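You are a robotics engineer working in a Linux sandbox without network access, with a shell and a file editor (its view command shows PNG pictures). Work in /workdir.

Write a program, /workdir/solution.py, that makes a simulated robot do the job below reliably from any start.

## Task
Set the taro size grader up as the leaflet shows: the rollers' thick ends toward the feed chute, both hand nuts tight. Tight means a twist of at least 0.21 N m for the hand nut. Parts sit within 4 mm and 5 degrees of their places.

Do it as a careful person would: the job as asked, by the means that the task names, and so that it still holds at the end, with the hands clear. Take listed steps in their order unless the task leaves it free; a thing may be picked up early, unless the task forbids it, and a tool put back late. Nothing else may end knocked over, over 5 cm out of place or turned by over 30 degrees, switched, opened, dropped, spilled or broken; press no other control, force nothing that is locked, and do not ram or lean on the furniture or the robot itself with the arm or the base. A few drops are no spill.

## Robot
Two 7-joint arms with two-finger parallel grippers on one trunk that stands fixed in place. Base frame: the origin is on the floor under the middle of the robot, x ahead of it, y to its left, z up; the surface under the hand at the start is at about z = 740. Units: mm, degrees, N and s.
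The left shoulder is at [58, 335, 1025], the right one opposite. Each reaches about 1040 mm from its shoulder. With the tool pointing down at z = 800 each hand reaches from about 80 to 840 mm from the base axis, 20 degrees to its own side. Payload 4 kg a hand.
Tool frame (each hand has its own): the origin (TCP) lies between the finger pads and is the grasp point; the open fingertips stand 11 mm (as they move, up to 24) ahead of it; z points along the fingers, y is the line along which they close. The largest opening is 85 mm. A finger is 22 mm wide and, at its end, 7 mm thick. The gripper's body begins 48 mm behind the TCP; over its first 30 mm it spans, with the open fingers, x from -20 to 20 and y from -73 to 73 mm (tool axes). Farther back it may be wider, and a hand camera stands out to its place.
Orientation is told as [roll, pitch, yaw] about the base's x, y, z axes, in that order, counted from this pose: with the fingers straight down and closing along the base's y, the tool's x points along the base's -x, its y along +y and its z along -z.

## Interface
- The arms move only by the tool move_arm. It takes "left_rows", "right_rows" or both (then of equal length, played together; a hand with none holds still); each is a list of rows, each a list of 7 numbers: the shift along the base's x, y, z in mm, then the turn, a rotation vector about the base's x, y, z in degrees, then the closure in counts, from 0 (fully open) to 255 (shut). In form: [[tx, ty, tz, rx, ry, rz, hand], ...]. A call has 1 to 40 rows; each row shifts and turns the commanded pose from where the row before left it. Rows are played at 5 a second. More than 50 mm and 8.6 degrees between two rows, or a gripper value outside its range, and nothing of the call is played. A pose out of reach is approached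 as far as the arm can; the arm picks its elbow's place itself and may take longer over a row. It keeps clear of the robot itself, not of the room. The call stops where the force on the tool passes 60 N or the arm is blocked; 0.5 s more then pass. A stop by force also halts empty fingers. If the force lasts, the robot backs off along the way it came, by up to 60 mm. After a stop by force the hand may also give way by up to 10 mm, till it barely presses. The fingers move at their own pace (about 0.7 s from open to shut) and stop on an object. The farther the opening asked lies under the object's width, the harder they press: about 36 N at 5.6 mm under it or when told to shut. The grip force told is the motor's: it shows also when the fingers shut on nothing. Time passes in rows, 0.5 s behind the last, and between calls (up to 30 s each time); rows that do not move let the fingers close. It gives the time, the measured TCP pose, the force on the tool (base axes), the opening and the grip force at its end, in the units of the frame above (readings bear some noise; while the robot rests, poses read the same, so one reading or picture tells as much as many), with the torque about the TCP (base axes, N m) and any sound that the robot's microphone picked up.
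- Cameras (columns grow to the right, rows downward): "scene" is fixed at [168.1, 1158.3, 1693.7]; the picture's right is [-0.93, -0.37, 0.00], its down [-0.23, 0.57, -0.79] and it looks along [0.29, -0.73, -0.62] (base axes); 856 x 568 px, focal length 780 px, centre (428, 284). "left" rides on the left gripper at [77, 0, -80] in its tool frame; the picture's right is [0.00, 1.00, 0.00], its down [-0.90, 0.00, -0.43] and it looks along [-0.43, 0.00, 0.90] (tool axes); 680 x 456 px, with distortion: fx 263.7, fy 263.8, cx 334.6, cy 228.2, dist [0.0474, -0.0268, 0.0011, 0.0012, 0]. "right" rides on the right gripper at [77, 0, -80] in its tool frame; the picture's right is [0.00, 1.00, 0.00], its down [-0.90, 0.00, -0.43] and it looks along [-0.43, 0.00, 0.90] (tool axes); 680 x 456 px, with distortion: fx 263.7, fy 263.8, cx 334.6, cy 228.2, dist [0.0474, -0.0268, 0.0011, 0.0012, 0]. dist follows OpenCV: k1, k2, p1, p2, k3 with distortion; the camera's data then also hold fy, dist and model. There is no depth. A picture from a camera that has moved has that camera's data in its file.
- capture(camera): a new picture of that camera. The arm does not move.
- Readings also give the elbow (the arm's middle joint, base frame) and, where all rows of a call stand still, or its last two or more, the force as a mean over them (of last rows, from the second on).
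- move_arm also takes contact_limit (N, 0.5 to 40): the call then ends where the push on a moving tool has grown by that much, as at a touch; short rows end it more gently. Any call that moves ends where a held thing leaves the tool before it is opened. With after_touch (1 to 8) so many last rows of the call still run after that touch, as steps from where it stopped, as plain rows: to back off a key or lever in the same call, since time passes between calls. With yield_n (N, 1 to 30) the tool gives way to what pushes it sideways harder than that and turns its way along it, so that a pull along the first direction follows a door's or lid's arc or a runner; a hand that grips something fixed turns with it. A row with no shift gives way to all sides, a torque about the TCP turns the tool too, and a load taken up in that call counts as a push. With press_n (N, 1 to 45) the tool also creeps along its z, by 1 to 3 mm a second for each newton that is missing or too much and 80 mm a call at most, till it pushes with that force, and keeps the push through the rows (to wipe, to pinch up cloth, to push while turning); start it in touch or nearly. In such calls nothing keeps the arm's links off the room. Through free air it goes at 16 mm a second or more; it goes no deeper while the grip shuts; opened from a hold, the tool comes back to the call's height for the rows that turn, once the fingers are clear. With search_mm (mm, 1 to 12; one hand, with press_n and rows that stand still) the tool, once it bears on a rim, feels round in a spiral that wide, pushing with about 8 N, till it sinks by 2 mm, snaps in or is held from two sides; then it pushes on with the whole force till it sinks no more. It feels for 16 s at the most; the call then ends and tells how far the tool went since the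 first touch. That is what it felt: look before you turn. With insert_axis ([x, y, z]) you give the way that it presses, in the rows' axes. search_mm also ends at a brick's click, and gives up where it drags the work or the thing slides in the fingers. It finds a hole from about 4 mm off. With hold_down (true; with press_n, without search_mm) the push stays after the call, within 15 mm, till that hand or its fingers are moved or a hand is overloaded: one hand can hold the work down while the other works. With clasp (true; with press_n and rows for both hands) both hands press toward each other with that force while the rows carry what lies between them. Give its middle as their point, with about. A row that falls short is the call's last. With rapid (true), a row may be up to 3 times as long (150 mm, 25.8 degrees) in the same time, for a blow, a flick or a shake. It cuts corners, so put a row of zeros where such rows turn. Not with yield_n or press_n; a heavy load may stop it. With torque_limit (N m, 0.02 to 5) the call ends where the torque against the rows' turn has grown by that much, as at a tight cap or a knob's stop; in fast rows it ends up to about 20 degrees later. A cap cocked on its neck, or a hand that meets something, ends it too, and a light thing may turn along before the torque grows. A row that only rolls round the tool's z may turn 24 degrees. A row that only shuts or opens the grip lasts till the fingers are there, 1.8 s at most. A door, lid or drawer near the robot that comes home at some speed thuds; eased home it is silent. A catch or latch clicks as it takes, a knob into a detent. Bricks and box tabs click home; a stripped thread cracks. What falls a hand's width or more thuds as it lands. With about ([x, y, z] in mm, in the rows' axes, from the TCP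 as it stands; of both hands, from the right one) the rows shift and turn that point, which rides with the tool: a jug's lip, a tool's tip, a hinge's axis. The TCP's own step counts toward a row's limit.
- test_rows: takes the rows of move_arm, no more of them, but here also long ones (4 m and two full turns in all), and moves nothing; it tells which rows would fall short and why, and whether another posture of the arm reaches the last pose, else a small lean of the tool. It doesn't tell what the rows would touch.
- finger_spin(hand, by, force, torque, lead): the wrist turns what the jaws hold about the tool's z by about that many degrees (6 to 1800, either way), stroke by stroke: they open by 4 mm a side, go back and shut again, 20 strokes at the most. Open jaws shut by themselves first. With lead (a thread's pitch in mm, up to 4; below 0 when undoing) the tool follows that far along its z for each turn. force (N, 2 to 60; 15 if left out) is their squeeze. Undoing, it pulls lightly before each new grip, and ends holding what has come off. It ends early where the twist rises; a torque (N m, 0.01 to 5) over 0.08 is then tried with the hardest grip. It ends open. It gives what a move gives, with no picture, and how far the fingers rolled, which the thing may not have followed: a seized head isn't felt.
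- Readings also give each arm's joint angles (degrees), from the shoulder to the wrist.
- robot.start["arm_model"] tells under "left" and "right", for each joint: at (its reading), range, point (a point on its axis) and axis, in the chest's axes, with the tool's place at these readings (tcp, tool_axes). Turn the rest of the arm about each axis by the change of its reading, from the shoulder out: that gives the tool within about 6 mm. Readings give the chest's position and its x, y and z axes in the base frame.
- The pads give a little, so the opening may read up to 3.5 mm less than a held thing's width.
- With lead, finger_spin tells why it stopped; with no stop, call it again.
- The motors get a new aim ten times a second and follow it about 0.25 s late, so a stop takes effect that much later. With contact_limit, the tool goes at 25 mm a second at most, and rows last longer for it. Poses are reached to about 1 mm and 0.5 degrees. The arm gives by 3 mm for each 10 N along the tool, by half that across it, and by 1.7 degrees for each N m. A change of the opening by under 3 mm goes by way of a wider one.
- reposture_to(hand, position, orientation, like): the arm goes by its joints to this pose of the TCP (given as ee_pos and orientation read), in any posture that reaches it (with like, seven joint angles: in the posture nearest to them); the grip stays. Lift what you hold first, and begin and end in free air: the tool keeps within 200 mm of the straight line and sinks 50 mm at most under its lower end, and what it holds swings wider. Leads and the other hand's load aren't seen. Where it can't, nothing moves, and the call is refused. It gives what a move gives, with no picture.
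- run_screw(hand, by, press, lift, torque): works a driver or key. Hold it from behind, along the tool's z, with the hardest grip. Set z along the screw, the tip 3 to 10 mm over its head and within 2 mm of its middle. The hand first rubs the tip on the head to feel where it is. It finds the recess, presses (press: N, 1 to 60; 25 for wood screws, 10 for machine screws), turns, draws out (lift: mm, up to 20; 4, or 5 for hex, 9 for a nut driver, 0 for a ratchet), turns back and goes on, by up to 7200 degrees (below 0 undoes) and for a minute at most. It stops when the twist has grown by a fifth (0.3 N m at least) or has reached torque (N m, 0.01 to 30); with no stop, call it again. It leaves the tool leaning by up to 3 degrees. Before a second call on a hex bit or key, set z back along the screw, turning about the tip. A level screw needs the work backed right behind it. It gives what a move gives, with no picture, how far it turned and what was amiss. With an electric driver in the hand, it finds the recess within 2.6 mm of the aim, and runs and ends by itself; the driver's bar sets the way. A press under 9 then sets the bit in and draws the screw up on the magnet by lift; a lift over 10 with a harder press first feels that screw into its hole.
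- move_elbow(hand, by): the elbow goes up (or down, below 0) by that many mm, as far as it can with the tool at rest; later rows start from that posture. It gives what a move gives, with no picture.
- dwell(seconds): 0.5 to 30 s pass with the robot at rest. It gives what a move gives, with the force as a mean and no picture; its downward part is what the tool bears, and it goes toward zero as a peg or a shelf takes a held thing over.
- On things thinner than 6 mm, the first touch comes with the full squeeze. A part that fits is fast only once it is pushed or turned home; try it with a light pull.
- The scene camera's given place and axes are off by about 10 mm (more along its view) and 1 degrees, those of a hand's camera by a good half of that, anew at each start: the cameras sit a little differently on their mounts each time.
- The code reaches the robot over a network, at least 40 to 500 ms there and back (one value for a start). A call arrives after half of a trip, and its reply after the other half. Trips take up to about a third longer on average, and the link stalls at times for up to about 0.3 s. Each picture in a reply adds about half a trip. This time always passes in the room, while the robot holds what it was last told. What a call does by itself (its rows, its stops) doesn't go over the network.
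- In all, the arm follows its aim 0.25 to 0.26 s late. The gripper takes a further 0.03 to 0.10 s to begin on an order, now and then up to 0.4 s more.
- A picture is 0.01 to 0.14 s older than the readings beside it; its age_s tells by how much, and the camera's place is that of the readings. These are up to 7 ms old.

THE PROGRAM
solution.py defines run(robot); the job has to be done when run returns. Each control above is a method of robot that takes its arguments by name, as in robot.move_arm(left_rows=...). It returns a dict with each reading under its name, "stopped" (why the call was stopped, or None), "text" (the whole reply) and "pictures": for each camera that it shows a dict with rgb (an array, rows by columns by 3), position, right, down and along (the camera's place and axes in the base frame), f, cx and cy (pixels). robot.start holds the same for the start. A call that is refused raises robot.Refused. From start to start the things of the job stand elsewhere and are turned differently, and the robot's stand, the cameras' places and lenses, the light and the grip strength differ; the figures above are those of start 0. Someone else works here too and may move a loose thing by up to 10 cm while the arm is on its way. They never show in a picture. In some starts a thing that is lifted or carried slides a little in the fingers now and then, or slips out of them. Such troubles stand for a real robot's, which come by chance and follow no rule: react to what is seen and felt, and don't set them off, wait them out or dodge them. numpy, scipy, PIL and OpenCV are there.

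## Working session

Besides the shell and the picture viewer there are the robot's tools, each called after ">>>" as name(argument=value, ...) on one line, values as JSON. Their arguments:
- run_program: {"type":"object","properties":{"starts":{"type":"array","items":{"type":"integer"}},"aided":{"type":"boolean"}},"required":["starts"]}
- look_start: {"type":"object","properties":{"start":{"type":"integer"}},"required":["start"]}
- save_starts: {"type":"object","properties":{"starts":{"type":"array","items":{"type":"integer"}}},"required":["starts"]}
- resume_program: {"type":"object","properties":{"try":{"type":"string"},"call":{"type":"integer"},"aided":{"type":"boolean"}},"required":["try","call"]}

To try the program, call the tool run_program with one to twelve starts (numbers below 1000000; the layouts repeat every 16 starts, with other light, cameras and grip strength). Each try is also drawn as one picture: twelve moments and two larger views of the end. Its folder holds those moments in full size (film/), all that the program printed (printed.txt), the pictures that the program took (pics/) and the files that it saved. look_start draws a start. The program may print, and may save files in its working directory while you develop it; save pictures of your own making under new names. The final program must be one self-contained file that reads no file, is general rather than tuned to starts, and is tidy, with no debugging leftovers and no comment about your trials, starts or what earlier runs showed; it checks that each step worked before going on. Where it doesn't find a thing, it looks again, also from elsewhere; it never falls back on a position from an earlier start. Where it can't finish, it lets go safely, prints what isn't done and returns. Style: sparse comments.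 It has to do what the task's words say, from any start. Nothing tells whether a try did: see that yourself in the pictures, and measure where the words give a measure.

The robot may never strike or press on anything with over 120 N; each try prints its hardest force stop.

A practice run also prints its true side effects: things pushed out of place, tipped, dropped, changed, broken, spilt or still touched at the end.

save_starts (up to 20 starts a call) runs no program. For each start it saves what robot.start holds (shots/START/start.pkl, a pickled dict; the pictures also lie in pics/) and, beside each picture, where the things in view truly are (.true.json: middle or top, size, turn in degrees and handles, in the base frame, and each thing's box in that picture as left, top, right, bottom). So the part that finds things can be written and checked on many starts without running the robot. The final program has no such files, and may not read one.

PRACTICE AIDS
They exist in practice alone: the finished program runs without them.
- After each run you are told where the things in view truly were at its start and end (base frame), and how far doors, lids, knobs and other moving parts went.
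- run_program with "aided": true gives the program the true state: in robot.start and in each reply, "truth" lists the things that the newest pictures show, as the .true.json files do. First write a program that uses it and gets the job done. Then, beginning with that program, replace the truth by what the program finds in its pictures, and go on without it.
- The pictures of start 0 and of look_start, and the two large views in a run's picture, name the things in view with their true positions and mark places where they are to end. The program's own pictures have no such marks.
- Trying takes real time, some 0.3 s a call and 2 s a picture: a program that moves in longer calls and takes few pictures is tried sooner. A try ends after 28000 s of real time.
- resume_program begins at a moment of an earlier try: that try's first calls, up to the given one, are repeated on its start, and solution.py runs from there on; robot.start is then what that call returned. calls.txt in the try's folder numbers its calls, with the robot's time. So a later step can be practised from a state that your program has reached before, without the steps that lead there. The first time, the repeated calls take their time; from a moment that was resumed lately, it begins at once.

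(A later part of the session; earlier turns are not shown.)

```bash
cd /workdir; cat src/c_vision.py; cat dev/rec.py dev/run1.py dev/drop.py dev/tr.sh dev/ctx.sh dev/ed.py
```

```text
# ---------------------------------------------------------------- pictures

CAMERA_MOUNT = at(76.9, 0, -80) @ turn(Y, -25.47) @ turn(Z, 90)
MOUNT_SPREAD = np.array([5, 5, 8, 0.6, 0.6, 0.6, 0.001])
CANVAS = (760, 500)
HUES = {"red": (-2, 17), "orange": (24, 11), "yellow": (49, 15), "green": (125, 50), "blue": (222, 28)}


def ramp(value, low, high):
    return np.clip((value - low) / (high - low), 0, 1)


def camera_pose(picture):
    T = np.eye(4)
    axes = np.array([picture["right"], picture["down"], picture["along"]]).T
    T[:3, :3] = Rotation.from_matrix(axes).as_matrix()
    T[:3, 3] = picture["position"]
    return T


class View:
    """An undistorted, white-balanced picture from a hand camera."""

    def __init__(self, picture, mount, opening):
        self.mount, self.opening = mount, opening
        self.nominal = camera_pose(picture)
        self.tool = self.nominal @ inv(CAMERA_MOUNT)
        self.focal = picture["f"]
        self.middle = np.array(CANVAS) / 2
        lens = np.array([[picture["f"], 0, picture["cx"] - 0.5],
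                         [0, picture.get("fy", picture["f"]), picture["cy"] - 0.5], [0, 0, 1]])
        ideal = np.array([[self.focal, 0, self.middle[0]], [0, self.focal, self.middle[1]], [0, 0, 1]])
        u, v = cv2.initUndistortRectifyMap(lens, np.array(picture.get("dist", [0.0] * 5)), None, ideal,
                                           CANVAS, cv2.CV_32FC1)
        height, width = picture["rgb"].shape[:2]
        self.inside = (u > 2) & (u < width - 3) & (v > 2) & (v < height - 3)
        self.pixels = cv2.remap(picture["rgb"], u, v, cv2.INTER_CUBIC, borderMode=cv2.BORDER_REPLICATE)
        some = self.pixels[self.inside][::11].astype(float)
        plain = some[(some.max(1) > 60) & (some.max(1) < 250) & (np.ptp(some, axis=1) < 0.4 * some.max(1))]
        plain = plain[plain.sum(1) >= np.median(plain.sum(1))] if len(plain) > 50 else np.full((1, 3), 150.0)
        self.gains = np.diag(1 / np.median(plain, axis=0))
        self.layers, self.cleared_for = {}, None

    @property
    def rgb(self):
        return cv2.transform(self.pixels.astype(np.float32), self.gains)

    def pose(self, mount=None):
        return self.nominal @ twist(self.mount if mount is None else mount)

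    def project(self, points, mount=None):
        mount = self.mount if mount is None else mount
        c = carry(inv(self.pose(mount)), points)
        uv = self.focal * (1 + mount[6]) * c[..., :2] / np.maximum(c[..., 2:], 1.0) + self.middle
        return np.where(c[..., 2:] > 1, uv, -1e4)

    def on_plane(self, uv, z):
        T = self.pose()
        ray = T[:3, :3] @ np.r_[(uv - self.middle) / (self.focal * (1 + self.mount[6])), 1]
        return T[:3, 3] + ray * (z - T[2, 3]) / min(ray[2], -1e-3)

    def flatten(self, image, plane, size):
        """The image as it lies on a plane; the plane's x and y axes are one pixel long."""
        focal = self.focal * (1 + self.mount[6])
        lens = np.array([[focal, 0, self.middle[0]], [0, focal, self.middle[1]], [0, 0, 1]])
        homography = lens @ (inv(self.pose()) @ plane)[:3, [0, 1, 3]]
        ahead = homography[2, 0] * np.arange(size[0]) + homography[2, 1] * np.arange(size[1])[:, None] > -homography[2, 2]
        flags = cv2.INTER_LINEAR | cv2.WARP_INVERSE_MAP
        return (cv2.warpPerspective(np.asarray(image, np.float32), homography, size, flags=flags).T * ahead.T).T

    def unhidden(self, blockers):
        """Where neither the hand nor one of the blockers is in the picture."""
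        mask = sum((self.silhouette(model.solids, pose) for model, pose in blockers), np.zeros_like(self.clear()))
        return (cv2.dilate(mask, np.ones((3, 3))) == 0) * self.clear()

    def rays(self, pixels):
        return unit(np.c_[pixels - self.middle, np.full(len(pixels), self.focal)]) @ self.pose()[:3, :3].T

    def relief(self, things, colour):
        """For each pixel, the height at which it meets one of the things; out of sight if that has this colour."""
        grid = np.mgrid[1:CANVAS[1]:4, 1:CANVAS[0]:4]
        eye, rays = self.pose()[:3, 3], self.rays(grid[::-1].reshape(2, -1).T + 0.5)
        heights = np.full(len(rays), TABLE)
        for model, pose in things:
            near = np.flatnonzero(norm(np.cross(rays, carry(pose, model.centre) - eye), axis=1) < model.radius)
            depth = np.min([s.depth(carry(inv(pose), eye), rays[near] @ pose[:3, :3]) for s in model.shell], axis=0)
            near, depth = near[depth < np.inf], depth[depth < np.inf]
            heights[near] = np.maximum(heights[near], eye[2] + depth * rays[near, 2] * (model.colour_name != colour))
        return cv2.resize(heights.reshape(grid.shape[1:]), CANVAS, interpolation=cv2.INTER_NEAREST)

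    def silhouette(self, solids, pose):
        mask = np.zeros(CANVAS[::-1], np.uint8)
        camera = self.pose()
        for solid in solids:
            corners = carry(pose, solid.corners)
            depth = (corners - camera[:3, 3]) @ camera[:3, 2] - 10
            front, back = depth > 0, depth <= 0
            if front.any():
                share = (depth[front, None] / (depth[front, None] - depth[None, back]))[..., None]
                cut = corners[front, None] * (1 - share) + corners[None, back] * share
                uv = self.project(np.vstack([corners[front], cut.reshape(-1, 3)]))
                cv2.fillConvexPoly(mask, cv2.convexHull(np.round(uv * 8).astype(np.int32)), 1, shift=3)
        return mask

    def clear(self):
        """Where the picture shows the scene and not the hand itself."""
        if self.cleared_for is None or abs(self.cleared_for - self.mount).max() > 0.3:
            hand = self.silhouette(fingers(self.opening), self.tool)
            margin = 7 if self.mount.any() else 41
            self.layers["clear"] = (self.inside & (cv2.dilate(hand, np.ones((margin, margin))) == 0)).astype(np.uint8)
            self.cleared_for = self.mount.copy()
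        return self.layers["clear"]

    def likeness(self, colour):
        """How much each pixel looks like a colour, from 0 to 1."""
        if colour not in self.layers:
            soft = cv2.GaussianBlur(self.rgb, (0, 0), 0.7)
            hue, saturation, value = cv2.split(cv2.cvtColor(soft, cv2.COLOR_RGB2HSV))
            if colour in HUES:
                centre, width = HUES[colour]
                layer = (ramp(abs(wrap(hue - centre)), width + 3, width - 3) * ramp(saturation, 0.22, 0.42)
                         * ramp(value, 0.04, 0.08))
            else:
                light = (value if colour == "black" else soft.min(2)) * self.inside
                small = cv2.resize(light, None, fx=0.25, fy=0.25, interpolation=cv2.INTER_AREA)
                ground = cv2.morphologyEx(small, cv2.MORPH_CLOSE, np.ones((17, 17)))
                ground = cv2.resize(cv2.blur(ground, (5, 5)), CANVAS) + 0.02
                if colour == "black":
                    layer = ramp(value / ground, 0.8, 0.45) * ramp(saturation, 0.45, 0.3)
                elif colour == "ink":
                    layer = ramp(soft.min(2) / ground, 0.9, 0.4)
                else:
                    tint = cv2.GaussianBlur(np.log((abs(soft[..., 2]) + 0.02) / (abs(soft[..., 0]) + 0.02)), (0, 0), 1)
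                    layer = np.maximum(ramp(tint, 0.025, 0.06), ramp(value, 0.55, 0.4)) * ramp(saturation, 0.3, 0.2)
            self.layers[colour] = np.round(layer * 255).astype(np.uint8)
        return self.layers[colour] * np.float32(1 / 255)


def sample(image, uv):
    uv = uv.astype(np.float32)
    grid = uv if uv.ndim == 3 else uv[:, None]
    values = cv2.remap(image, grid[..., 0], grid[..., 1], cv2.INTER_LINEAR)
    return values if uv.ndim == 3 else values[:, 0]


def visible_edges(view, model, pose, blockers=()):
    """The model's edge samples in sight: index, pixel, outward normal, and whether they bound a colour."""
    eye = view.pose()[:3, 3]
    local_eye = carry(inv(pose), eye)
    sight = unit(local_eye - model.points)
    first, second = (sight * model.first).sum(1), (sight * model.second).sum(1)
    rim = first * second < 0
    uv = view.project(carry(pose, model.points))
    wanted = np.where(model.painted, first > 0.25, rim | (~model.smooth & (first > 0)))
    index = np.flatnonzero(wanted & (sample(view.clear(), uv) > 0))
    if len(index):
        index = index[~model.hides(model.points[index] + 0.5 * sight[index], local_eye)]
    for other, other_pose in blockers:
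        if len(index):
            back = inv(other_pose)
            index = index[~other.hides(carry(back @ pose, model.points[index] + 2 * sight[index]), carry(back, eye))]
    if not len(index):
        return index, np.zeros((0, 2)), np.zeros((0, 2)), np.zeros(0, bool)
    points, uv, painted = model.points[index], uv[index], model.painted[index]
    tangent = view.project(carry(pose, points + 0.1 * model.along[index])) - uv
    outward = model.second[index] + model.first[index] * ~painted[:, None]
    outward = view.project(carry(pose, points + 0.1 * outward)) - uv
    normal = unit(tangent[:, ::-1] * (1, -1))
    normal *= np.where((normal * outward).sum(1) < 0, -1, 1)[:, None]
    bounds = model.colour[index] != ""
    if (bounds & ~painted).any():
        body = view.silhouette([s for s in model.solids if s.colour], pose)
        bounds &= painted | (rim[index] & (sample(body, uv + 2.5 * normal) == 0))
    return index, uv, normal, bounds


def find_edges(view, colours, uv, normal, bounds, reach):
    """The offset along each normal to the likeliest edge in the picture, and that edge's strength."""
    steps = np.arange(-reach - 3, reach + 3.1, 0.5)
    line = uv[:, None] + normal[:, None] * steps[:, None]
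    side, rgb = normal[:, None, ::-1] * (1, -1), view.rgb
    profile = sum(sample(rgb, line + k * side) for k in (-1, 0, 1)) / 3
    slope = norm(cv2.Sobel(cv2.GaussianBlur(profile, (5, 1), 1.0), -1, 1, 0, ksize=1), axis=2)
    score = np.minimum(slope, 0.15) + 0.1 * slope
    for colour in set(colours[bounds]):
        rows = bounds & (colours == colour)
        like = sample(view.likeness(colour), line[rows])
        step = np.roll(like, 5, 1) - np.roll(like, -5, 1)
        score[rows] *= np.clip(2 * step, 0.25 if reach < 4 else 0, 1)
    peak = (slope >= np.roll(slope, 1, 1)) & (slope > np.roll(slope, -1, 1)) & (abs(steps) <= reach)
    score *= peak & (sample(view.clear(), line) > 0)
    best = (score / (1 + (steps / reach) ** 2)).argmax(1).clip(1, len(steps) - 2)
    rows = np.arange(len(uv))
    before, top, after = (slope[rows, best + k] for k in (-1, 0, 1))
    offset = steps[best] + 0.25 * (after - before) / np.maximum(2 * top - before - after, 1e-6)
    return offset, np.where(score[rows, best] > 0.008, top, 0)


Fit = namedtuple("Fit", "pose match weakest count closeness")
NEAR = 230.0
ON_TABLE = np.array([30, 30, 1e-3, 1e-4, 1e-4, 20])
FREE = np.array([15, 15, 15, 10, 10, 10.0])


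def fit(model, pose, views, spread=ON_TABLE, reaches=(16, 10, 6, 4, 2.5, 2), blockers=(), axes=None,
        calibrate=False, tolerance=1.0, judged=None):
    """Moves a model onto the edges in the views, within a prior spread along the given axes.

    With calibrate, the views' camera mounts are corrected too.
    """
    axes = at(*carry(pose, model.centre)) if axes is None else axes
    mounts = list({id(v.mount): v.mount for v in views}.values()) if calibrate else []
    prior = np.concatenate([spread] + [MOUNT_SPREAD] * len(mounts))
    state = np.concatenate([np.zeros(6)] + mounts)
    slot = {id(m): slice(6 + 7 * k, 13 + 7 * k) for k, m in enumerate(mounts)}
    held_in_axes = inv(axes) @ pose

    def misses(values, view, points, normal, target):
        mount = values[slot[id(view.mount)]] if calibrate else None
        uv = view.project(carry(axes @ twist(values) @ held_in_axes, points), mount)
        return ((uv - target) * normal).sum(1)

    for reach in reaches:
        current, pairs, shares = axes @ twist(state) @ held_in_axes, [], []
        for view in views:
            index, uv, normal, bounds = visible_edges(view, model, current, blockers)
            if reach > 5 and bounds.sum() > 10:
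                index, uv, normal, bounds = index[bounds], uv[bounds], normal[bounds], bounds[bounds]
            if len(index):
                distance = np.median(norm(carry(current, model.points[index]) - view.pose()[:3, 3], axis=1))
                zoom = np.clip(NEAR / distance, 1, 2)
                offset, strength = find_edges(view, model.colour[index], uv, normal, bounds, round(2 * reach * zoom) / 2)
                weight = ramp(strength, 0.015, 0.15) * np.where(bounds, 1, 0.4)
                shares.append(np.full(len(index), min(1, 60 / len(index))))
                pairs.append((weight, (view, model.points[index], normal / zoom, uv + normal * offset[:, None])))
        if not pairs:
            return Fit(pose, 0.0, 0.0, 0, 0.0)
        weight = np.concatenate([w for w, _ in pairs])

        def errors(values):
            return np.concatenate([misses(values, *pair) for _, pair in pairs])

        error = errors(state)
        slope = np.array([errors(state + d) - error for d in np.diag(prior * 1e-3)]).T / (prior * 1e-3)
        step = np.zeros(len(state))
        for scale in reach * np.array([0.6, 0.4, 0.3, 0.2, 0.2]):
            trust = weight * np.concatenate(shares) / (1 + ((error + slope @ step) / scale) ** 2) / (0.3 * reach) ** 2
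            information = slope.T @ (slope * trust[:, None]) + np.diag(prior ** -2.0)
            step = -np.linalg.solve(information, slope.T @ (trust * error) + state / prior ** 2)
        state = state + step
        for mount in mounts:
            mount[:] = state[slot[id(mount)]]
    error = np.where(weight > 0.02, abs(errors(state)), np.inf)
    matched = error < tolerance
    support = [rows.T @ rows + np.diag(9 / (prior if judged is None else judged) ** 2) for rows in (slope[matched], slope)]
    weakest = np.linalg.eigvals(np.linalg.solve(support[1], support[0])).real.min()
    return Fit(axes @ twist(state) @ held_in_axes, matched.mean(), weakest, len(error), np.exp(-error ** 2).mean())


# ---- development only
import pickle, time, traceback
np.set_printoptions(precision=2, suppress=True, linewidth=250)
_T = open('trace.txt', 'w'); _R = []
def trace(*a):
    print(f'[{_R[0].n} t={_R[0].last["t"]:.0f} cpu={time.process_time():.0f}]' if _R else '', *a, file=_T, flush=True)
def fmt(T):
    y, l = yaw_and_lean(T); return '(%d,%d,%d y%d l%d,%d)' % (*T[:3, 3], y, *l)
FIRST_STEP = 0
class Recorder:
    def __init__(s, robot):
        s._r = robot; s.start = robot.start; s.Refused = robot.Refused; s.log = []; s.last = robot.start
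        s._f = open('log.pkl', 'wb'); s._put('start', {}, robot.start); s.n = 0; _R.append(s)
    def _put(s, name, kw, reply):
        r = dict(reply)
        r['pictures'] = {c: {k: v for k, v in p.items() if k != 'rgb'} for c, p in reply.get('pictures', {}).items()}
        pickle.dump((name, kw, r), s._f); s._f.flush()
    def __getattr__(s, name):
        def call(**kw):
            reply = getattr(s._r, name)(**kw); s.n += 1
            s._put(name, kw, reply)
            if name != 'capture': s.last = reply
            extra = [l for l in reply.get('text', '').split('\n') if l and not l.startswith(('left_', 'right_', 't:', 'chest', 'left joints allow', 'right joints allow', 'truth', 'hardest press', 'stops so far'))]
            if name == 'move_elbow': extra = [l for l in extra if 'out of reach' not in l]
            if name != 'capture' and (extra or reply.get('stopped')):
                trace('   *', name, {k: v for k, v in kw.items() if not k.endswith('rows')}, ' | '.join(extra).replace('; the commanded pose now lies on the row\'s line, as far along as the tool got', '').replace('the force on the tool changed by as much as was asked', 'touch'))
            return reply
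        return call
def run(robot):
    try:
        print(Job(Recorder(robot)).work())
    except Exception:
        trace(traceback.format_exc()); print(traceback.format_exc()[-300:])
DROPS = dict(cup=0.5, roller=1, bar=1, nut=1, chute=1)
class TestJob(Job):
    """Lets parts fall on purpose, to practise the recovery."""
    def __init__(s, robot):
        super().__init__(robot); s.count = {}; s.dice = np.random.default_rng(int(abs(robot.start['left_ee_pos'][0]) * 10))
    def travel(s, arm, goal, opening=None):
        part = s.held
        if part and arm is s.busy and id(part) not in s.count:
            s.count[id(part)] = 1
            if s.dice.random() < DROPS[part.kind.name.split()[-1]]:
                poses = s.hand(arm).route(goal); k = int(s.dice.integers(1, len(poses) + 1))
                check(arm.travel(poses[:max(k - 3, 0)], None, 45))
                tail = poses[max(k - 3, 0):k]
                arm.play(tail, opening=s.grasp.width + 25, rest=2); arm.play([], opening=0, rest=3)
                trace('DROP', part.kind.name, k, len(poses), fmt(arm.pose))
                s.robot.capture(camera='scene')
                trace('   truth', [(t['centre'], t['yaw'], t['tilt']) for t in s.robot.last.get('truth', []) if part.kind.name.split()[0] in t['name']])
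                raise Setback('let fall')
        return super().travel(arm, goal, opening)
    def do_step(s, step):
        ok = super().do_step(step); trace('STEP', step[0].kind.name, ok); return True
    def look_round(s, part):
        super().look_round(part)
        trace('FOUND', part.kind.name, None if part.pose is None else (part.centre(), part.pose[2, :3], part.lies_flat()))
def run(robot):
    try:
        print(TestJob(Recorder(robot)).work())
    except Exception:
        trace(traceback.format_exc()); print(traceback.format_exc()[-300:])
#!/bin/bash
# tr.sh run [from-call] [to-call]
awk -v a=${2:-0} -v b=${3:-9999} '/^\[/{n=substr($1,2)+0} /^\[/ && n>=a && n<=b' /workdir/runs/$1/trace.txt | sed 's/ t=[0-9]* cpu=[0-9]*//; s/  */ /g; s/keeper //; s/hand nut/nut/; s/\[ /[/g' | cut -c1-${W:-190}
#!/bin/bash
# ctx.sh run [lines-before] : context of each setback
grep -v "   rate \|   there \|local grader" /workdir/runs/$1/trace.txt | sed 's/ t=[0-9]* cpu=[0-9]*//; s/  */ /g; s/keeper //; s/hand nut/nut/; s/\[ /[/g; s/; the commanded pose is now the measured one//; s/np.float64//g' | grep -B${2:-6} -m ${3:-9} SETBACK | cut -c1-${W:-170}
def sub(p, a, b, count=1):
    p='/workdir/src/'+p; s=open(p).read()
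    assert a in s, (p, a)
    open(p,'w').write(s.replace(a,b,count))
def cut(p, a, b, new):
    p='/workdir/src/'+p; s=open(p).read(); i=s.index(a); j=s.index(b,i) if b else len(s)
    open(p,'w').write(s[:i]+new+s[j:])
```

```bash
cd /workdir; cat dev/lib.py dev/v.py dev/tplan.py dev/tjob.py
```

```text
import pickle, glob, os
_src=''.join(open(f).read() for f in sorted(glob.glob('/workdir/src/[a-y]_*.py')))
open('/tmp/_sol.py','w').write(_src)
exec(compile(_src,'/tmp/_sol.py','exec'))
def overlay(view,items,scale=2,blockers=(),crop=None):
    im=cv2.resize(np.clip(view.rgb*170,0,255).astype(np.uint8),None,fx=scale,fy=scale,interpolation=cv2.INTER_CUBIC)
    cl=cv2.resize(view.clear(),None,fx=scale,fy=scale); cs,_=cv2.findContours(cl,cv2.RETR_LIST,cv2.CHAIN_APPROX_NONE); cv2.drawContours(im,cs,-1,(0,90,255),1)
    U=[]
    for m,T in items:
        idx,uv,n,b=visible_edges(view,m,T,blockers)
        if not len(idx): continue
        off,st=find_edges(view,m.colour[idx],uv,n,b,2); U.append(uv)
        for p,o,s,bb in zip(uv,off,st,b):
            q=((p+.5)*scale-.5)*16
            cv2.circle(im,(int(q[0]),int(q[1])),14,((0,255,0) if bb else (0,255,255)) if abs(o)<1 and s>.02 else (255,0,255),-1,cv2.LINE_AA,4)
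    if crop and U:
        U=np.vstack(U)*scale; c=(U.min(0)+U.max(0))/2
        im=cv2.getRectSubPix(im,crop,(float(int(c[0]))+.5,float(int(c[1]))+.5))
    elif crop: im=cv2.resize(im,crop)
    return im
def sheet(ims,cols,path='/tmp/a.png'):
    ims=list(ims)
    while len(ims)%cols: ims.append(np.zeros_like(ims[0]))
    cv2.imwrite(path,np.vstack([np.hstack(ims[i:i+cols]) for i in range(0,len(ims),cols)])[...,::-1])
def load005():
    S=pickle.load(open('/workdir/runs/005_start0/shots.pkl','rb'))
    names=sorted(glob.glob('/workdir/runs/005_start0/pics/*_left.png'))[1:]+sorted(glob.glob('/workdir/runs/005_start0/pics/*_right.png'))[1:]
    M={h:np.zeros(7) for h in HANDS}
    return {int(n.split('/')[-1][:3]):View(s['pic'],M[s['hand']],s['w']) for n,s in zip(names,S)},M
def fit_dims(build,d,free,poses,views,blockers=(),iters=4,sig=2.0,spread=ON_TABLE,calibrate=False,reaches=(3,2,2)):
    """poses: list of pose, views: list of list"""
    d=dict(d)
    for it in range(iters):
        m=build(d); A=[];R=[];W=[]
        for k,(T,vs) in enumerate(zip(poses,views)):
            r=fit(m,T,vs,spread,reaches,blockers,calibrate=calibrate); poses[k]=r.pose
        ms=[]
        for key in free:
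            m2=build({**d,key:d[key]+0.01})
            from scipy.spatial import cKDTree
            f=lambda q:np.c_[q.points,q.along,q.first,q.second]
            dist,j=cKDTree(f(m2)).query(f(m)); dp=(m2.points[j]-m.points)/0.01; dp[dist>0.03]=0
            ms.append(dp)
        for T,vs in zip(poses,views):
            for v in vs:
                idx,uv,n,b=visible_edges(v,m,T,blockers)
                if not len(idx): continue
                off,st=find_edges(v,m.colour[idx],uv,n,b,2.5)
                A.append(np.array([((v.project(carry(T,m.points[idx]+0.01*dp[idx]))-uv)*n).sum(1)/0.01 for dp in ms]).T); R.append(off); W.append(ramp(st,.015,.15))
        A=np.vstack(A);R=np.concatenate(R);W=np.concatenate(W); x=np.zeros(len(free))
        for sc in (1.5,1,.6,.6):
            w=W/(1+((R-A@x)/sc)**2); H=A.T@(A*w[:,None])+np.eye(len(free))/sig**2; x=np.linalg.solve(H,A.T@(w*R))
        for key,dx in zip(free,x): d[key]=round(float(d[key]+dx),2)
        print(it,'match',round(r.match,3),'rms',np.sqrt((w*(R-A@x)**2).sum()/w.sum()).round(3),'maxstep',abs(x).max().round(2))
    print(d); return d

import json
from PIL import Image
def load_log(run):
    out=[]
    with open(run+'/log.pkl','rb') as f:
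        while True:
            try: out.append(pickle.load(f))
            except (EOFError,pickle.UnpicklingError): break
    files=[p for p in sorted(glob.glob(run+'/pics/*.png'),key=lambda p:int(p.split('/')[-1].split('_')[0])) if not p.split('/')[-1].startswith('000_')]
    k=0
    for name,kw,r in out:
        for c,p in r.get('pictures',{}).items():
            if name=='start': p['file']=f'{run}/pics/000_{c}.png'
            else: p['file']=files[k] if k<len(files) else None; k+=1
    return out
def with_rgb(p): return {**p,'rgb':np.array(Image.open(p['file']).convert('RGB'))}
def load_views(run,M=None):
    M=M or {h:np.zeros(7) for h in HANDS}; V={}; last=None
    for n,(name,kw,r) in enumerate(load_log(run)):
        if name!='capture': last=r
        elif kw['camera']!='scene':
            h=kw['camera']; v=View(with_rgb(r['pictures'][h]),M[h],last[h+'_grip_width']); v.hand=h; v.last=last; v.truth=r.get('truth'); V[n]=v
    return V,M
np.set_printoptions(precision=2,suppress=True,linewidth=180)
def survey(run):
    V,M=load_views(run); vs=list(V.values())
    T=find_grader([vs[2],vs[1]])
    r=fit(GRADER,T,vs[1:7]+vs[9:15],reaches=(10,6,4,2.5,2),calibrate=True)
    return V,M,r
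def trace(*a): print(*a)
class FakeRobot:
    def __init__(s,run):
        s.log=load_log(run); s.n=0; s.start=s._get(0); s.last=s.start; s.Refused=RuntimeError
    def _get(s,n):
        r=dict(s.log[n][2]); r['pictures']={c:with_rgb(p) for c,p in r['pictures'].items()}; return r
    def __getattr__(s,name):
        def call(**kw):
            s.n+=1
            if s.n>=len(s.log): raise EOFError('end of log')
            assert s.log[s.n][0]==name,(s.n,name,s.log[s.n][0])
            r=s._get(s.n)
            if name!='capture': s.last=r
            return r
        return call
import re
def run_state(run):
    """grader pose and mounts from a run's trace"""
    line=[l for l in open(run+'/trace.txt') if '] grader ' in l][0]
    g=[np.array(list(map(float,re.split('[ ,]+',x.strip())))) for x in re.findall(r'\[([-0-9., e]+)\]',line)]
    return twist(g[0]),dict(zip(HANDS,g[1:3]))
KINDS={'green grade cup':CUPS[3],'yellow grade cup':CUPS[2],'orange grade cup':CUPS[1],'red grade cup':CUPS[0],'stepped roller':ROLLER,'keeper bar':BAR,'hand nut':NUT,'feed chute':CHUTE}
def true_parts(truth):
    out=[]
    for t in truth:
        if t['name'] in KINDS:
            k=KINDS[t['name']]; T=at(*t['centre'],t['yaw']+90)@at(*-k.model.centre); out.append((k,T,t['tilt']))
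    return out
import sys
exec(open('dev/lib.py').read())
ims=[]
for a in sys.argv[2:]:
    run,n=a.split(':'); run=glob.glob(f'runs/{run}')[0]; L=load_log(run)
    p=list(L[int(n)][2]['pictures'].values())[0]; im=cv2.resize(with_rgb(p)['rgb'],(680,456)); cv2.putText(im,a,(4,16),0,.5,(255,255,0),1); ims.append(im)
sheet(ims,int(sys.argv[1]))
import time,sys
exec(open('dev/lib.py').read())
S=pickle.load(open('/tmp/scenes.pkl','rb'))
def make(run):
    G,Lf,lim,poses=S[run]
    sc=Scene(dict(left=G,right=G)); sc.sights=[(GRADER,G),(LEAFLET,Lf)]; sc.limits=lim
    sc.walls=[(WALL,G@at(x=lim[1,0])),(WALL,G@at(y=lim[0,1],yaw=-90))]
    for p,T in zip(sc.parts,poses): p.pose=T
    rb=FakeRobot(run); arms=[Arm(rb,h) for h in HANDS]
    for a in arms: teleport(a,a.parking); a.neighbour=arms[a is arms[0]].body()
    return sc,arms
def teleport(a,T): a.pose=a.aim=T; a.roll=a.posture(T).roll
def fmt(T):
    y,l=yaw_and_lean(T); return '(%d,%d,%d y%d l%d,%d)'%(*T[:3,3],y,*l)
def simulate(sc,part,move):
    a,g=move.arm,move.grasp; tool=move.source@g.taking; t3=move.target@g.tool
    try:
        e=Hand(a,sc.obstacles(),g.opening); back=e.way_out(tool,-tool[:3,2]); r1=e.route(back)
        l=Hand(a,sc.obstacles(part),g.width,load=(part.model,inv(g.tool))); teleport(a,l.way_out(tool,Z))
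        up=l.way_out(t3,Z); r2=l.route(up); part.pose=move.target
        teleport(a,Hand(a,sc.obstacles(),let_go_opening(g)).way_out(t3,-t3[:3,2]))
        b=[l.bottom(T)-TABLE for T in r2]
        return 'routes %d/%d z %d mean %d up %d'%(len(r1),len(r2),max(b),np.mean(b),up[2,3]-t3[2,3])
    except Setback as e: part.pose=move.target; return 'ROUTE FAIL '+str(e)
if __name__=='__main__':
  for run in S:
    if len(sys.argv)>1 and run.split('start')[1] not in sys.argv[1:]: continue
    sc,arms=make(run); print(run)
    for part in sc.parts:
        for _ in range(3):
            t=time.time(); pl=Planner(sc,arms,part); cost,move=pl.direct(); seat=move is not None; t1=time.time()-t
            if not seat: cost,move=0,pl.staged()
            t2=time.time()-t
            if move is None: print('  ',part.kind.name,'NO PLAN',part.pose[:3,3]); part.pose=part.goal; break
            msg=simulate(sc,part,move)
            print('  ',part.kind.name.split()[-1],move.arm.hand,'seat' if seat else 'STAGE','%.1f'%cost,fmt(move.source@move.grasp.tool),'->',fmt(move.target@move.grasp.tool),move.grasp.opening,msg,'cpu %.1f %.1f %.1f'%(t1,t2,time.time()-t),flush=True)
            if seat: break
# offline run of Job.next_move + routes
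import time,sys
exec(open('dev/tplan.py').read().split("if __name__")[0])
def trace(*a): pass
for run in S:
    if len(sys.argv)>1 and run.split('start')[1] not in sys.argv[1:]: continue
    sc,arms=make(run); job=Job.__new__(Job); job.scene,job.arms=sc,arms; out=[]; t=time.time()
    r=[p.pose for p in sc.parts if p.kind is ROLLER]; sc.rest=[(ROLLER_REST, at(*sum(r)[:2, 3] / 2, TABLE, heading(r[0][:, 0])))]
    for step in sc.steps:
        for _ in range(9):
            if all(p.fitted for p in step): break
            try: part,move=job.next_move(step)
            except Setback as e:
                out.append('NOPLAN '+step[0].kind.name)
                for p in step: p.pose=p.goal; p.fitted=True
                break
            for a in arms:
                if a is not move.arm: teleport(a,a.parking)
            msg=simulate(sc,part,move); part.fitted=move.target is part.goal
            out.append(part.kind.name.split()[-1][:3]+move.arm.hand[0].upper()+('' if part.fitted else '*')+(' FAIL' if 'FAIL' in msg else ':'+msg.split()[3]))
    print(run.split('start')[1],' '.join(out),'cpu %.0f'%(time.time()-t),flush=True)
```

```bash
cd /workdir; W=170 dev/tr.sh 017_start28 40 470 | grep -v "  rate \| there \|local grader" | head -90
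```

```text
[49] grader [693.76 25.51 740. -0. -0. 0.07] [array([1.1 , 1.85, 0.77, -0.35, 0.27, 0.26, 0. ]), array([-0.86, 2.3 , 1.89, 0.2 , 0.01, -0.43, -0. ])] [(array([693.72, 25.
[49] rate red cup 6 [499.71 -251.74 740. 0. -0. -175.32] m 0.83 w 0.74 c 0.97 n 967 delta [-0.73 -1.95 0. 0. 0. 0.7 ]
[49] rate orange cup 6 [760.49 -416.53 740. -0. -0. 50.42] m 0.82 w 0.73 c 0.99 n 921 delta [1.5 1.14 0. -0. -0. 2.66]
[49] rate yellow cup 6 [546.47 -417.45 740. -0. -0. -66.98] m 0.87 w 0.83 c 0.99 n 939 delta [-0.29 2.46 0. -0. -0. 0.05]
[49] rate green cup 6 [704.95 -239.81 740. -0. 0. 173.41] m 0.73 w 0.69 c 0.83 n 912 delta [1.41 -1.45 0. -0. -0. 3.05]
[49] rate green cup 6 [695.05 -222.06 740. -0. -0. -107.05] m 0.27 w 0.16 c 0.50 n 719 delta [-17.29 -14.14 0. -0. -0. -7.41]
[49] rate green cup 4 [704.94 -239.85 740. -0. 0. 173.36] m 0.72 w 0.68 c 0.83 n 914 delta [1.41 -1.4 0. -0. -0. 3. ]
[49] rate green cup 4 [704.94 -239.8 740. -0. 0. 173.43] m 0.74 w 0.69 c 0.83 n 912 delta [2.99 0.34 0. 0. -0. 0.03]
[49] rate green cup 4 [704.93 -239.8 740. -0. 0. 173.43] m 0.74 w 0.69 c 0.83 n 912 delta [-2.96 -0.35 0. 0. -0. 0.03]
[49] rate green cup 4 [704.94 -239.79 740. -0. 0. 173.43] m 0.74 w 0.69 c 0.83 n 912 delta [-0.34 2.97 0. 0. -0. 0.02]
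[49] rate green cup 4 [704.94 -239.88 740. -0. 0. 173.35] m 0.72 w 0.67 c 0.82 n 914 delta [0.35 -2.91 0. 0. -0. -0.06]
[49] rate roller 6 [558.82 5.43 770.5 -0. -0. -3.25] m 0.89 w 0.78 c 0.94 n 1114 delta [0.37 -4.9 -0. -0. 0. 0.61]
[49] rate roller 6 [486.99 9.41 770.5 -0. -0. -3.31] m 0.89 w 0.78 c 0.93 n 1005 delta [0.47 -3.82 -0. -0. -0. 0.54]
[49] rate feed chute 6 [753.88 410.48 740. 0. -0. -169.87] m 0.69 w 0.50 c 0.59 n 793 delta [-0.75 -0.78 -0. 0. 0. 0.13]
[49] rate feed chute 6 [753.73 409.83 740. -0. -0. -81.34] m 0.54 w 0.44 c 0.80 n 799 delta [-0.16 0.49 0. 0. -0. -1.34]
[49] rate feed chute 6 [753.83 410.37 740. -0. -0. 10.02] m 0.78 w 0.73 c 0.79 n 856 delta [0.68 0.68 -0. -0. -0. 0.02]
[49] rate feed chute 6 [754.94 409.67 740. -0. 0. 100.37] m 0.61 w 0.39 c 0.72 n 810 delta [-0.21 -1.65 -0. -0. -0. 0.37]
[49] rate feed chute 4 [753.88 410.49 740. 0. -0. -169.87] m 0.69 w 0.50 c 0.59 n 793 delta [-0.75 -0.78 -0. 0. 0. 0.13]
[49] rate feed chute 4 [753.81 410.39 740. -0. -0. 9.96] m 0.76 w 0.71 c 0.80 n 839 delta [-2.97 0.54 -0. -0. 0. -0.06]
[49] rate feed chute 4 [753.83 410.37 740. -0. -0. 10.03] m 0.77 w 0.73 c 0.79 n 856 delta [2.95 -0.52 -0. -0. -0. 0.01]
[49] rate feed chute 4 [753.83 410.37 740. -0. -0. 10.03] m 0.77 w 0.73 c 0.79 n 855 delta [-0.52 -2.95 -0. -0. -0. 0.01]
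[49] rate feed chute 4 [754.5 406.9 740. -0. -0. 10.02] m 0.59 w 0.42 c 0.78 n 788 delta [0.57 -0.58 0. -0. 0. -0. ]
[49] rate bar 6 [369.79 315.57 740. -0. -0. -48.76] m 0.90 w 0.92 c 0.91 n 973 delta [-1.66 1.88 0. 0. -0. 1.66]
[49] rate bar 6 [602.59 368.13 740. -0. 0. 155.67] m 0.81 w 0.66 c 0.86 n 794 delta [2.1 -3.18 -0. -0. -0. -2.07]
[49] rate bar 6 [602.59 368.13 740. -0. 0. 155.67] m 0.81 w 0.67 c 0.86 n 794 delta [20.1 -3.18 -0. -0. -0. -2.07]
[49] rate bar 6 [602.59 368.13 740. -0. 0. 155.67] m 0.81 w 0.67 c 0.86 n 794 delta [-15.9 -3.18 -0. -0. -0. -2.07]
[49] rate bar 4 [602.59 368.13 740. -0. 0. 155.67] m 0.82 w 0.67 c 0.86 n 794 delta [2.1 -3.18 -0. -0. -0. -2.07]
[49] rate bar 4 [602.59 368.13 740. -0. 0. 155.67] m 0.81 w 0.67 c 0.86 n 794 delta [2.74 1.24 -0. -0. 0. -0. ]
[49] rate bar 4 [602.59 368.13 740. -0. 0. 155.67] m 0.82 w 0.67 c 0.86 n 794 delta [-2.73 -1.24 -0. -0. 0. -0. ]
[49] rate bar 4 [602.59 368.13 740. -0. 0. 155.67] m 0.81 w 0.66 c 0.86 n 794 delta [-1.23 2.73 -0. -0. 0. -0. ]
[49] rate bar 4 [602.59 368.13 740. -0. 0. 155.67] m 0.81 w 0.66 c 0.86 n 794 delta [1.25 -2.73 -0. -0. 0. -0. ]
[49] rate nut 6 [410.82 -67.59 740. 0. -0. -133.98] m 0.92 w 0.85 c 0.93 n 296 delta [-1.61 1.11 0. 0. 0. 3.71]
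[49] rate nut 6 [526.54 257.23 740. 0. -0. -143.08] m 0.96 w 0.93 c 0.89 n 296 delta [-1.42 0.03 0. -0. -0. -5.4 ]
[49] PLAN red cup right seat (495,-214,795 y-175 l0,-7) -> (692,-64,801 y-179 l0,-7) 22
[51] rate red cup 6 [499.8 -251.45 740. -0. -0. 4.36] m 0.98 w 0.94 c 1.00 n 274 delta [0.11 0.29 0. 0. 0. -0.33]
[53] at grasp [-0.23 -0.51 -0.38 -0.05 -0. 0.35]
[54] closed 3.0 [-0.2 0.6 0.6] [-0.23 -0.51 -0.38 -0.05 -0. 0.35]
[56] lifted 3.0 [-0.1 -0.4 -0.8] [0.02, -0.05, 0.0]
[59] DROP red cup 15 17 (665,-73,972 y-179 l0,-7)
[60] truth [([695.0, -38.0, 779.0], 88.0, 173)]
[60] SETBACK let fall
[75] rate red cup 6 [664.58 -108.29 913.07 -0.67 0.8 -0.65] m 0.27 w 0.13 c 0.02 n 624 delta [-2.37 2.41 -3.59 -0.57 0.8 -0.84]
[75] rate red cup 6 [694.3 -98.2 747.39 1.59 -1.55 -1.06] m 0.21 w 0.06 c -0.05 n 915 delta [0.39 3.79 1.39 1.58 -1.55 -1.14]
[75] rate red cup 4 [694.52 -34.18 804.66 2. 179.36 -10.14] m 0.77 w 0.50 c 0.97 n 652 delta [0.12 -0.12 -0.06 -0.23 -0.08 -0.14]
[75] rate red cup 4 [694.52 -34.18 804.66 2. 179.36 -10.14] m 0.77 w 0.50 c 0.97 n 652 delta [0.13 -0.08 -0.06 -0.16 -0.09 -0.11]
[75] rate red cup 4 [694.52 -34.18 804.66 173.51 -1.94 0.51] m 0.77 w 0.50 c 0.97 n 652 delta [-0.13 0.07 -0.07 0.15 0.09 -0.13]
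[75] rate red cup 4 [694.52 -34.19 804.65 173.52 -1.94 0.51] m 0.77 w 0.49 c 0.97 n 652 delta [-0.11 0.06 -0.07 0.11 0.05 -0.12]
[75] rate red cup 4 [692.81 -17.49 774.05 4.28 -109.27 129.66] m 0.37 w 0.09 c 0.67 n 814 delta [0.03 0.72 0.64 1.15 0.01 0.3 ]
[75] rate red cup 4 [695.16 -16.12 779.73 -0.37 -110.12 138.71] m 0.37 w 0.10 c 0.73 n 840 delta [0.03 0.8 0.24 0.25 0.03 -0.28]
[75] rate red cup 4 [692.78 -17.58 773.98 4.24 -109.17 129.93] m 0.38 w 0.09 c 0.65 n 814 delta [0.08 0.79 0.72 1.33 -0.07 0.44]
[75] rate red cup 4 [694.53 -40.36 748.91 -6.39 0.27 -1.46] m 0.65 w 0.54 c 0.97 n 1024 delta [-0.06 0.08 -0.03 0.08 0.18 0.01]
[75] rate red cup 4 [694.52 -40.36 748.91 0.43 9.95 178.27] m 0.65 w 0.54 c 0.96 n 1024 delta [0.04 -0.08 -0.03 -0.08 -0.15 0.01]
[75] rate red cup 4 [690.8 -60.38 777.37 -83.82 3.75 5.4 ] m 0.30 w 0.07 c 0.71 n 604 delta [-0.27 0.56 0.18 1.19 -0.97 0.32]
[75] rate red cup 4 [694.52 -34.18 804.66 173.51 -1.94 0.51] m 0.77 w 0.50 c 0.97 n 652 delta [-0.12 0.09 -0.07 0.18 0.07 -0.1 ]
[75] rate red cup 4 [694.59 -59.01 774.65 -95.07 3.58 6.83] m 0.33 w 0.05 c 0.64 n 499 delta [0.69 -0.76 -0.32 -3.46 -0.51 -0.25]
[75] rate red cup 4 [694.58 -59.03 774.64 -94.62 3.75 6.91] m 0.33 w 0.06 c 0.64 n 495 delta [2.26 0.89 0.01 -6.18 0.08 -1.45]
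[75] rate red cup 4 [695.02 -16.08 779.98 -0.52 -110.06 139.07] m 0.37 w 0.10 c 0.75 n 840 delta [-0. 0.68 0.34 0.47 0.12 -0.42]
[75] FOUND red cup (array([694.65, -37.34, 776.84]), array([-0.01, -0.11, -0.99]), False)
[75] PLAN yellow cup right seat (522,-365,795 y-156 l2,-6) -> (636,66,801 y-89 l7,0) 22
[79] rate yellow cup 6 [546.26 -417.52 740. -0. -0. -66.67] m 0.85 w 0.82 c 1.00 n 293 delta [-0.03 -0.22 0. -0. -0. 0.32]
[81] at grasp [0.5 -0.93 -0.13 -0.18 0.1 -0.17]
[82] closed 2.9 [-0.6 -0.6 -0.3] [0.5 -0.93 -0.13 -0.18 0.1 -0.17]
[84] lifted 2.9 [-0.3 -0.3 -1.2] [0.01, 0.03, 0.03]
[86] fast yellow cup [-0.02 0.8 0.04 0.14 -0.04 0.4 ] m 0.97 w 0.88 n 226 c 0.84
[88] over [-0.49 0.42 1.37] [-0.04 0.14 0.05] [-0.2 -0.5 0.2]
[90] down [-0.09 0.22 0.17] [-0.14 -0.16 0.05] [-0.5 0.3 2.1] [0.1, 0.03, 0.02]
[91] opened 9.8 [0.2 -0.3 0.2]
[99] rate yellow cup 4 [694.56 68.94 745.89 0.34 -0.44 -0.12] m 0.92 w 0.77 c 0.96 n 612 delta [0.33 0.46 -0.17 0.34 -0.44 -0.18]
[99] VERIFY yellow cup 0.88 0.9
[99] PLAN green cup right seat (647,-239,794 y83 l29,-3) -> (636,147,800 y90 l29,0) 22
[101] rate green cup 6 [704.82 -240.56 740. -0. -0. -7.04] m 0.84 w 0.68 c 0.94 n 307 delta [-0.04 -0.77 0. -0. -0. -0.47]
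[103] at grasp [-0.12 1.02 0.27 0.08 0.1 -0.04]
[104] closed 2.6 [-0.4 0.4 0.2] [-0.12 1.02 0.27 0.08 0.1 -0.04]
[106] lifted 2.6 [1. 0.7 -0.3] [-0.05, 0.03, 0.0]
[107] * move_arm {} stopped in row 10 (right hand): the held thing left the tool; the commanded pose is now the measured one
[107] SETBACK stopped in row 10 (right hand): the held thing left the tool; the commanded pose is now the measured one
[121] rate green cup 6 [665.8 -282.72 740. -0. 0. 179.57] m 0.17 w 0.08 c 0.86 n 764 delta [-1.76 2.11 0. -0. -0. 2.4 ]
[121] rate green cup 6 [673.26 -275.36 740. -0. -0. -98.63] m 0.15 w 0.04 c 0.47 n 707 delta [-5.61 8.84 0. -0. -0. -5.8 ]
[121] rate green cup 4 [664.3 -278.56 740. 0. -0. -179.44] m 0.24 w 0.19 c 0.85 n 765 delta [-0.05 -1.98 0. -0. 0. 3.39]
[121] rate green cup 4 [667. -291.68 740. -0. 0. 179.7 ] m 0.27 w 0.19 c 0.71 n 776 delta [1.73 8.97 0. 0. -0. 0.12]
[121] rate green cup 4 [665.01 -279.9 740. -0. 0. 179.49] m 0.21 w 0.15 c 0.86 n 764 delta [-2.19 -2.84 -0. -0. -0. -0.09]
[121] rate green cup 4 [664.23 -278.35 740. 0. -0. -179.39] m 0.23 w 0.19 c 0.86 n 766 delta [1.58 -1.36 0. -0. -0. 1.04]
[121] rate green cup 4 [667.36 -293.95 740. -0. 0. 179.42] m 0.27 w 0.19 c 0.67 n 782 delta [-1.62 8.22 0. 0. 0. -0.15]
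[121] rate green cup 6 [697.15 -103.85 910.26 -0.76 0.42 -2.2 ] m 0.20 w 0.05 c 0.01 n 714 delta [-2.51 -0.87 -1.04 -0.78 0.39 2.5 ]
[121] rate green cup 6 [691.95 154.02 744.53 -0.31 2.1 -0.85] m 0.18 w 0.02 c 0.00 n 298 delta [-1.65 1.01 -1.47 -0.31 2.1 -0.93]
[121] rate green cup 4 [664.79 -277.09 807.56 -178.4 3.58 -0.73] m 0.37 w 0.07 c 0.85 n 466 delta [0.47 -0.84 1.07 -2.38 -0.5 0.95]
[121] rate green cup 4 [664.79 -277.07 807.56 -178.41 3.58 -0.73] m 0.37 w 0.07 c 0.86 n 466 delta [0.4 -1.15 0.98 -2.38 -0.32 0.27]
[121] rate green cup 4 [664.94 -275.14 809.23 -177.51 -2.13 -4.03] m 0.38 w 0.10 c 0.86 n 487 delta [2.11 -1.48 -0.4 -1.45 -1.63 3.35]
[121] rate green cup 4 [664.8 -277.07 807.54 -178.44 3.59 -0.7 ] m 0.37 w 0.07 c 0.86 n 465 delta [0.34 -0.91 0.52 -1.55 -0.06 -0. ]
[121] rate green cup 4 [664.81 -277.03 807.49 -178.53 3.61 -0.66] m 0.36 w 0.06 c 0.86 n 464 delta [0.38 -0.84 -0.14 -0.41 0.26 -0.78]
```

```bash
cd /workdir; W=170 dev/tr.sh 017_start28 121 470 | grep -v "] rate \|] there \|local grader" | head -50; W=150 dev/tr.sh 017_start28 121 121 | grep "rate" | tail -12
```

```text
[121] FOUND green cup (array([663.83, -271.13, 777.42]), array([0.01, -1. , 0.03]), False)
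[121] PLAN orange cup right stage (731,-392,795 y-129 l0,0) -> (613,-352,795 y150 l0,0) 22
[125] at grasp [-0.2 0.56 0.2 -0. -0.1 -0.19]
[126] closed 3.0 [0.3 0.5 -0.1] [-0.2 0.56 0.2 -0. -0.1 -0.19]
[128] lifted 3.0 [-0.3 -0.6 -0.9] [-0.03, 0.0, -0.01]
[131] fast orange cup [0.08 -0.01 0.13 0.1 0.07 0.07] m 0.78 w 0.27 n 187 c 0.76
[131] slid orange cup [0.09 0.19 -0.06 0.05 0.47 0.44] m 0.91 w 0.72 n 188 c 0.85
[135] opened 10.0 [0. -0.6 0.6]
[138] PLAN orange cup right stage (576,-418,795 y149 l0,0) -> (595,-422,795 y180 l0,0) 22
[142] at grasp [-0.21 -0.02 0.47 -0.1 -0.1 -0.17]
[143] closed 2.8 [0.4 0.1 0.1] [-0.21 -0.02 0.47 -0.1 -0.1 -0.17]
[145] lifted 2.8 [-1.3 0.1 -0.4] [-0.02, 0.02, 0.02]
[147] fast orange cup [0.56 -0.05 -0.01 -0.02 -0.39 -0.18] m 0.76 w 0.48 n 188 c 0.69
[147] slid orange cup [0.89 -0.03 -0.37 0.02 -0.89 -0.17] m 0.84 w 0.57 n 188 c 0.73
[151] opened 10.1 [-0.1 0.4 -0.2]
[154] PLAN orange cup right stage (652,-384,795 y-90 l0,0) -> (537,-385,795 y89 l0,0) 22
[160] at grasp [-0.57 0.01 0.15 0.2 -0. -0.25]
[161] closed 2.8 [0.7 0.4 -0.4] [-0.57 0.01 0.15 0.2 -0. -0.25]
[163] lifted 2.8 [0.6 1. -0.2] [0.0, -0.03, -0.01]
[169] fast orange cup [-0.07 0.09 0.24 0.08 -0.13 -0.12] m 0.87 w 0.55 n 215 c 0.74
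[173] opened 10.3 [0.8 0.5 -0.5]
[176] PLAN orange cup right stage (652,-384,795 y-90 l0,0) -> (537,-385,795 y89 l0,0) 22
[185] at grasp [0. 1.18 -0.06 -0.1 0.2 -0.11]
[186] closed 2.8 [0. -0.3 0.5] [0. 1.18 -0.06 -0.1 0.2 -0.11]
[188] lifted 2.8 [-0.1 1.1 -0.9] [0.04, -0.04, 0.02]
[194] fast orange cup [-0.2 0.3 0.13 0.09 -0.04 0.02] m 0.88 w 0.66 n 217 c 0.76
[198] opened 10.1 [-0.1 0.1 -0.4]
[201] PLAN orange cup right stage (595,-421,795 y179 l0,0) -> (595,-422,795 y180 l0,0) 22
[207] at grasp [-0.21 -0.31 0.61 -0. 0.2 0.08]
[208] closed 3.0 [-0.2 0. -0.8] [-0.21 -0.31 0.61 -0. 0.2 0.08]
[210] lifted 3.0 [-0.6 0.1 -0.6] [0.0, 0.03, 0.02]
[212] fast orange cup [0.83 0.02 -0.01 -0.03 -0.49 -0.3 ] m 0.70 w 0.27 n 189 c 0.65
[212] slid orange cup [1.4 -0.07 -0.58 -0.04 -1.32 -0.18] m 0.84 w 0.56 n 188 c 0.73
[215] opened 10.2 [0.5 0.1 -0.3]
[218] PLAN orange cup right stage (595,-422,795 y-179 l0,0) -> (595,-422,795 y180 l0,0) 22
[222] at grasp [0.86 -0.35 -0.3 0. -0. 0.03]
[223] closed 2.7 [0.7 0.4 0.7] [0.86 -0.35 -0.3 0. -0. 0.03]
[225] lifted 2.7 [0.9 0.2 -0.9] [-0.03, -0.02, -0.02]
[227] fast orange cup [0.58 -0.02 0.04 0.02 -0.4 -0.17] m 0.78 w 0.54 n 187 c 0.68
[231] opened 10.0 [-0.1 0. 0.3]
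[234] PLAN orange cup right stage (653,-384,795 y-89 l0,0) -> (537,-385,795 y89 l0,0) 22
[240] at grasp [-0.15 -0.77 0.21 -0.1 -0. 0.02]
[241] closed 2.7 [0.5 -0.4 -0.1] [-0.15 -0.77 0.21 -0.1 -0. 0.02]
[243] lifted 2.7 [-0.8 -0.2 -0.9] [0.04, -0.04, -0.01]
[251] fast orange cup [-0.21 0.16 0.06 0.08 0.01 -0.07] m 0.91 w 0.72 n 217 c 0.77
[255] opened 10.1 [-1.3 -0.4 0. ]
[258] PLAN orange cup right stage (595,-422,795 y179 l0,0) -> (595,-422,795 y180 l0,0) 22
[264] at grasp [0.03 0.33 0.47 0.4 -0.2 0.15]
[265] closed 2.8 [0.8 0.3 0.1] [0.03 0.33 0.47 0.4 -0.2 0.15]
[267] lifted 2.8 [-0.1 1.2 -1.5] [-0.03, 0.0, -0.03]
[121] rate green cup 4 [664.94 -275.14 809.23 -177.51 -2.13 -4.03] m 0.38 w 0.10 c 0.86 n 487 delta [2.11 -1.48 -0.4 -1.45 -1.63 3.35]
[121] rate green cup 4 [664.8 -277.07 807.54 -178.44 3.59 -0.7 ] m 0.37 w 0.07 c 0.86 n 465 delta [0.34 -0.91 0.52 -1.55 -0.06 -0. ]
[121] rate green cup 4 [664.81 -277.03 807.49 -178.53 3.61 -0.66] m 0.36 w 0.06 c 0.86 n 464 delta [0.38 -0.84 -0.14 -0.41 0.26 -0.78]
[121] rate green cup 4 [664.81 -277.03 807.49 -178.53 3.6 -0.67] m 0.36 w 0.06 c 0.86 n 464 delta [0.39 -0.63 -0.09 -0.31 0.08 -0.53]
[121] rate green cup 4 [665.43 -243.19 776.58 -3.09 -123.51 127.26] m 0.84 w 0.40 c 0.92 n 490 delta [0.19 0.07 0.05 -0.09 -0.18 0.14]
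[121] rate green cup 4 [665.43 -243.19 776.58 -3.08 -123.5 127.26] m 0.84 w 0.40 c 0.92 n 490 delta [0.08 0.12 0.09 -0.06 0.07 -0.08]
[121] rate green cup 4 [665.43 -243.19 776.57 -3.08 -123.51 127.26] m 0.84 w 0.39 c 0.92 n 490 delta [0.15 0.08 0.06 -0.1 -0.1 0.06]
[121] rate green cup 4 [669.69 -247.37 776.21 -8.92 -115.61 110.72] m 0.38 w 0.08 c 0.79 n 516 delta [3.84 1.22 -1.12 2.6 -6.05 2.31]
[121] rate green cup 4 [664.91 -275.13 809.2 -177.59 -1.98 -4.01] m 0.37 w 0.09 c 0.86 n 485 delta [2.88 0.3 -0.32 -0.03 -2.51 3.94]
[121] rate green cup 4 [664.76 -272.57 754.54 -1.26 -11.03 177.5 ] m 0.52 w 0.27 c 0.83 n 845 delta [-0.03 0.02 -0.02 0.25 -0.05 -0.01]
[121] rate green cup 4 [664.93 -275.11 809.2 -177.62 -1.89 -3.98] m 0.37 w 0.09 c 0.85 n 485 delta [2.81 0.45 -0.31 0.05 -2.41 3.83]
[121] rate green cup 4 [668.57 -245.06 777.72 -6.89 -121.46 116.43] m 0.46 w 0.10 c 0.87 n 492 delta [4.28 -1.82 -3.35 -0.07 -10.45 5.89]
```

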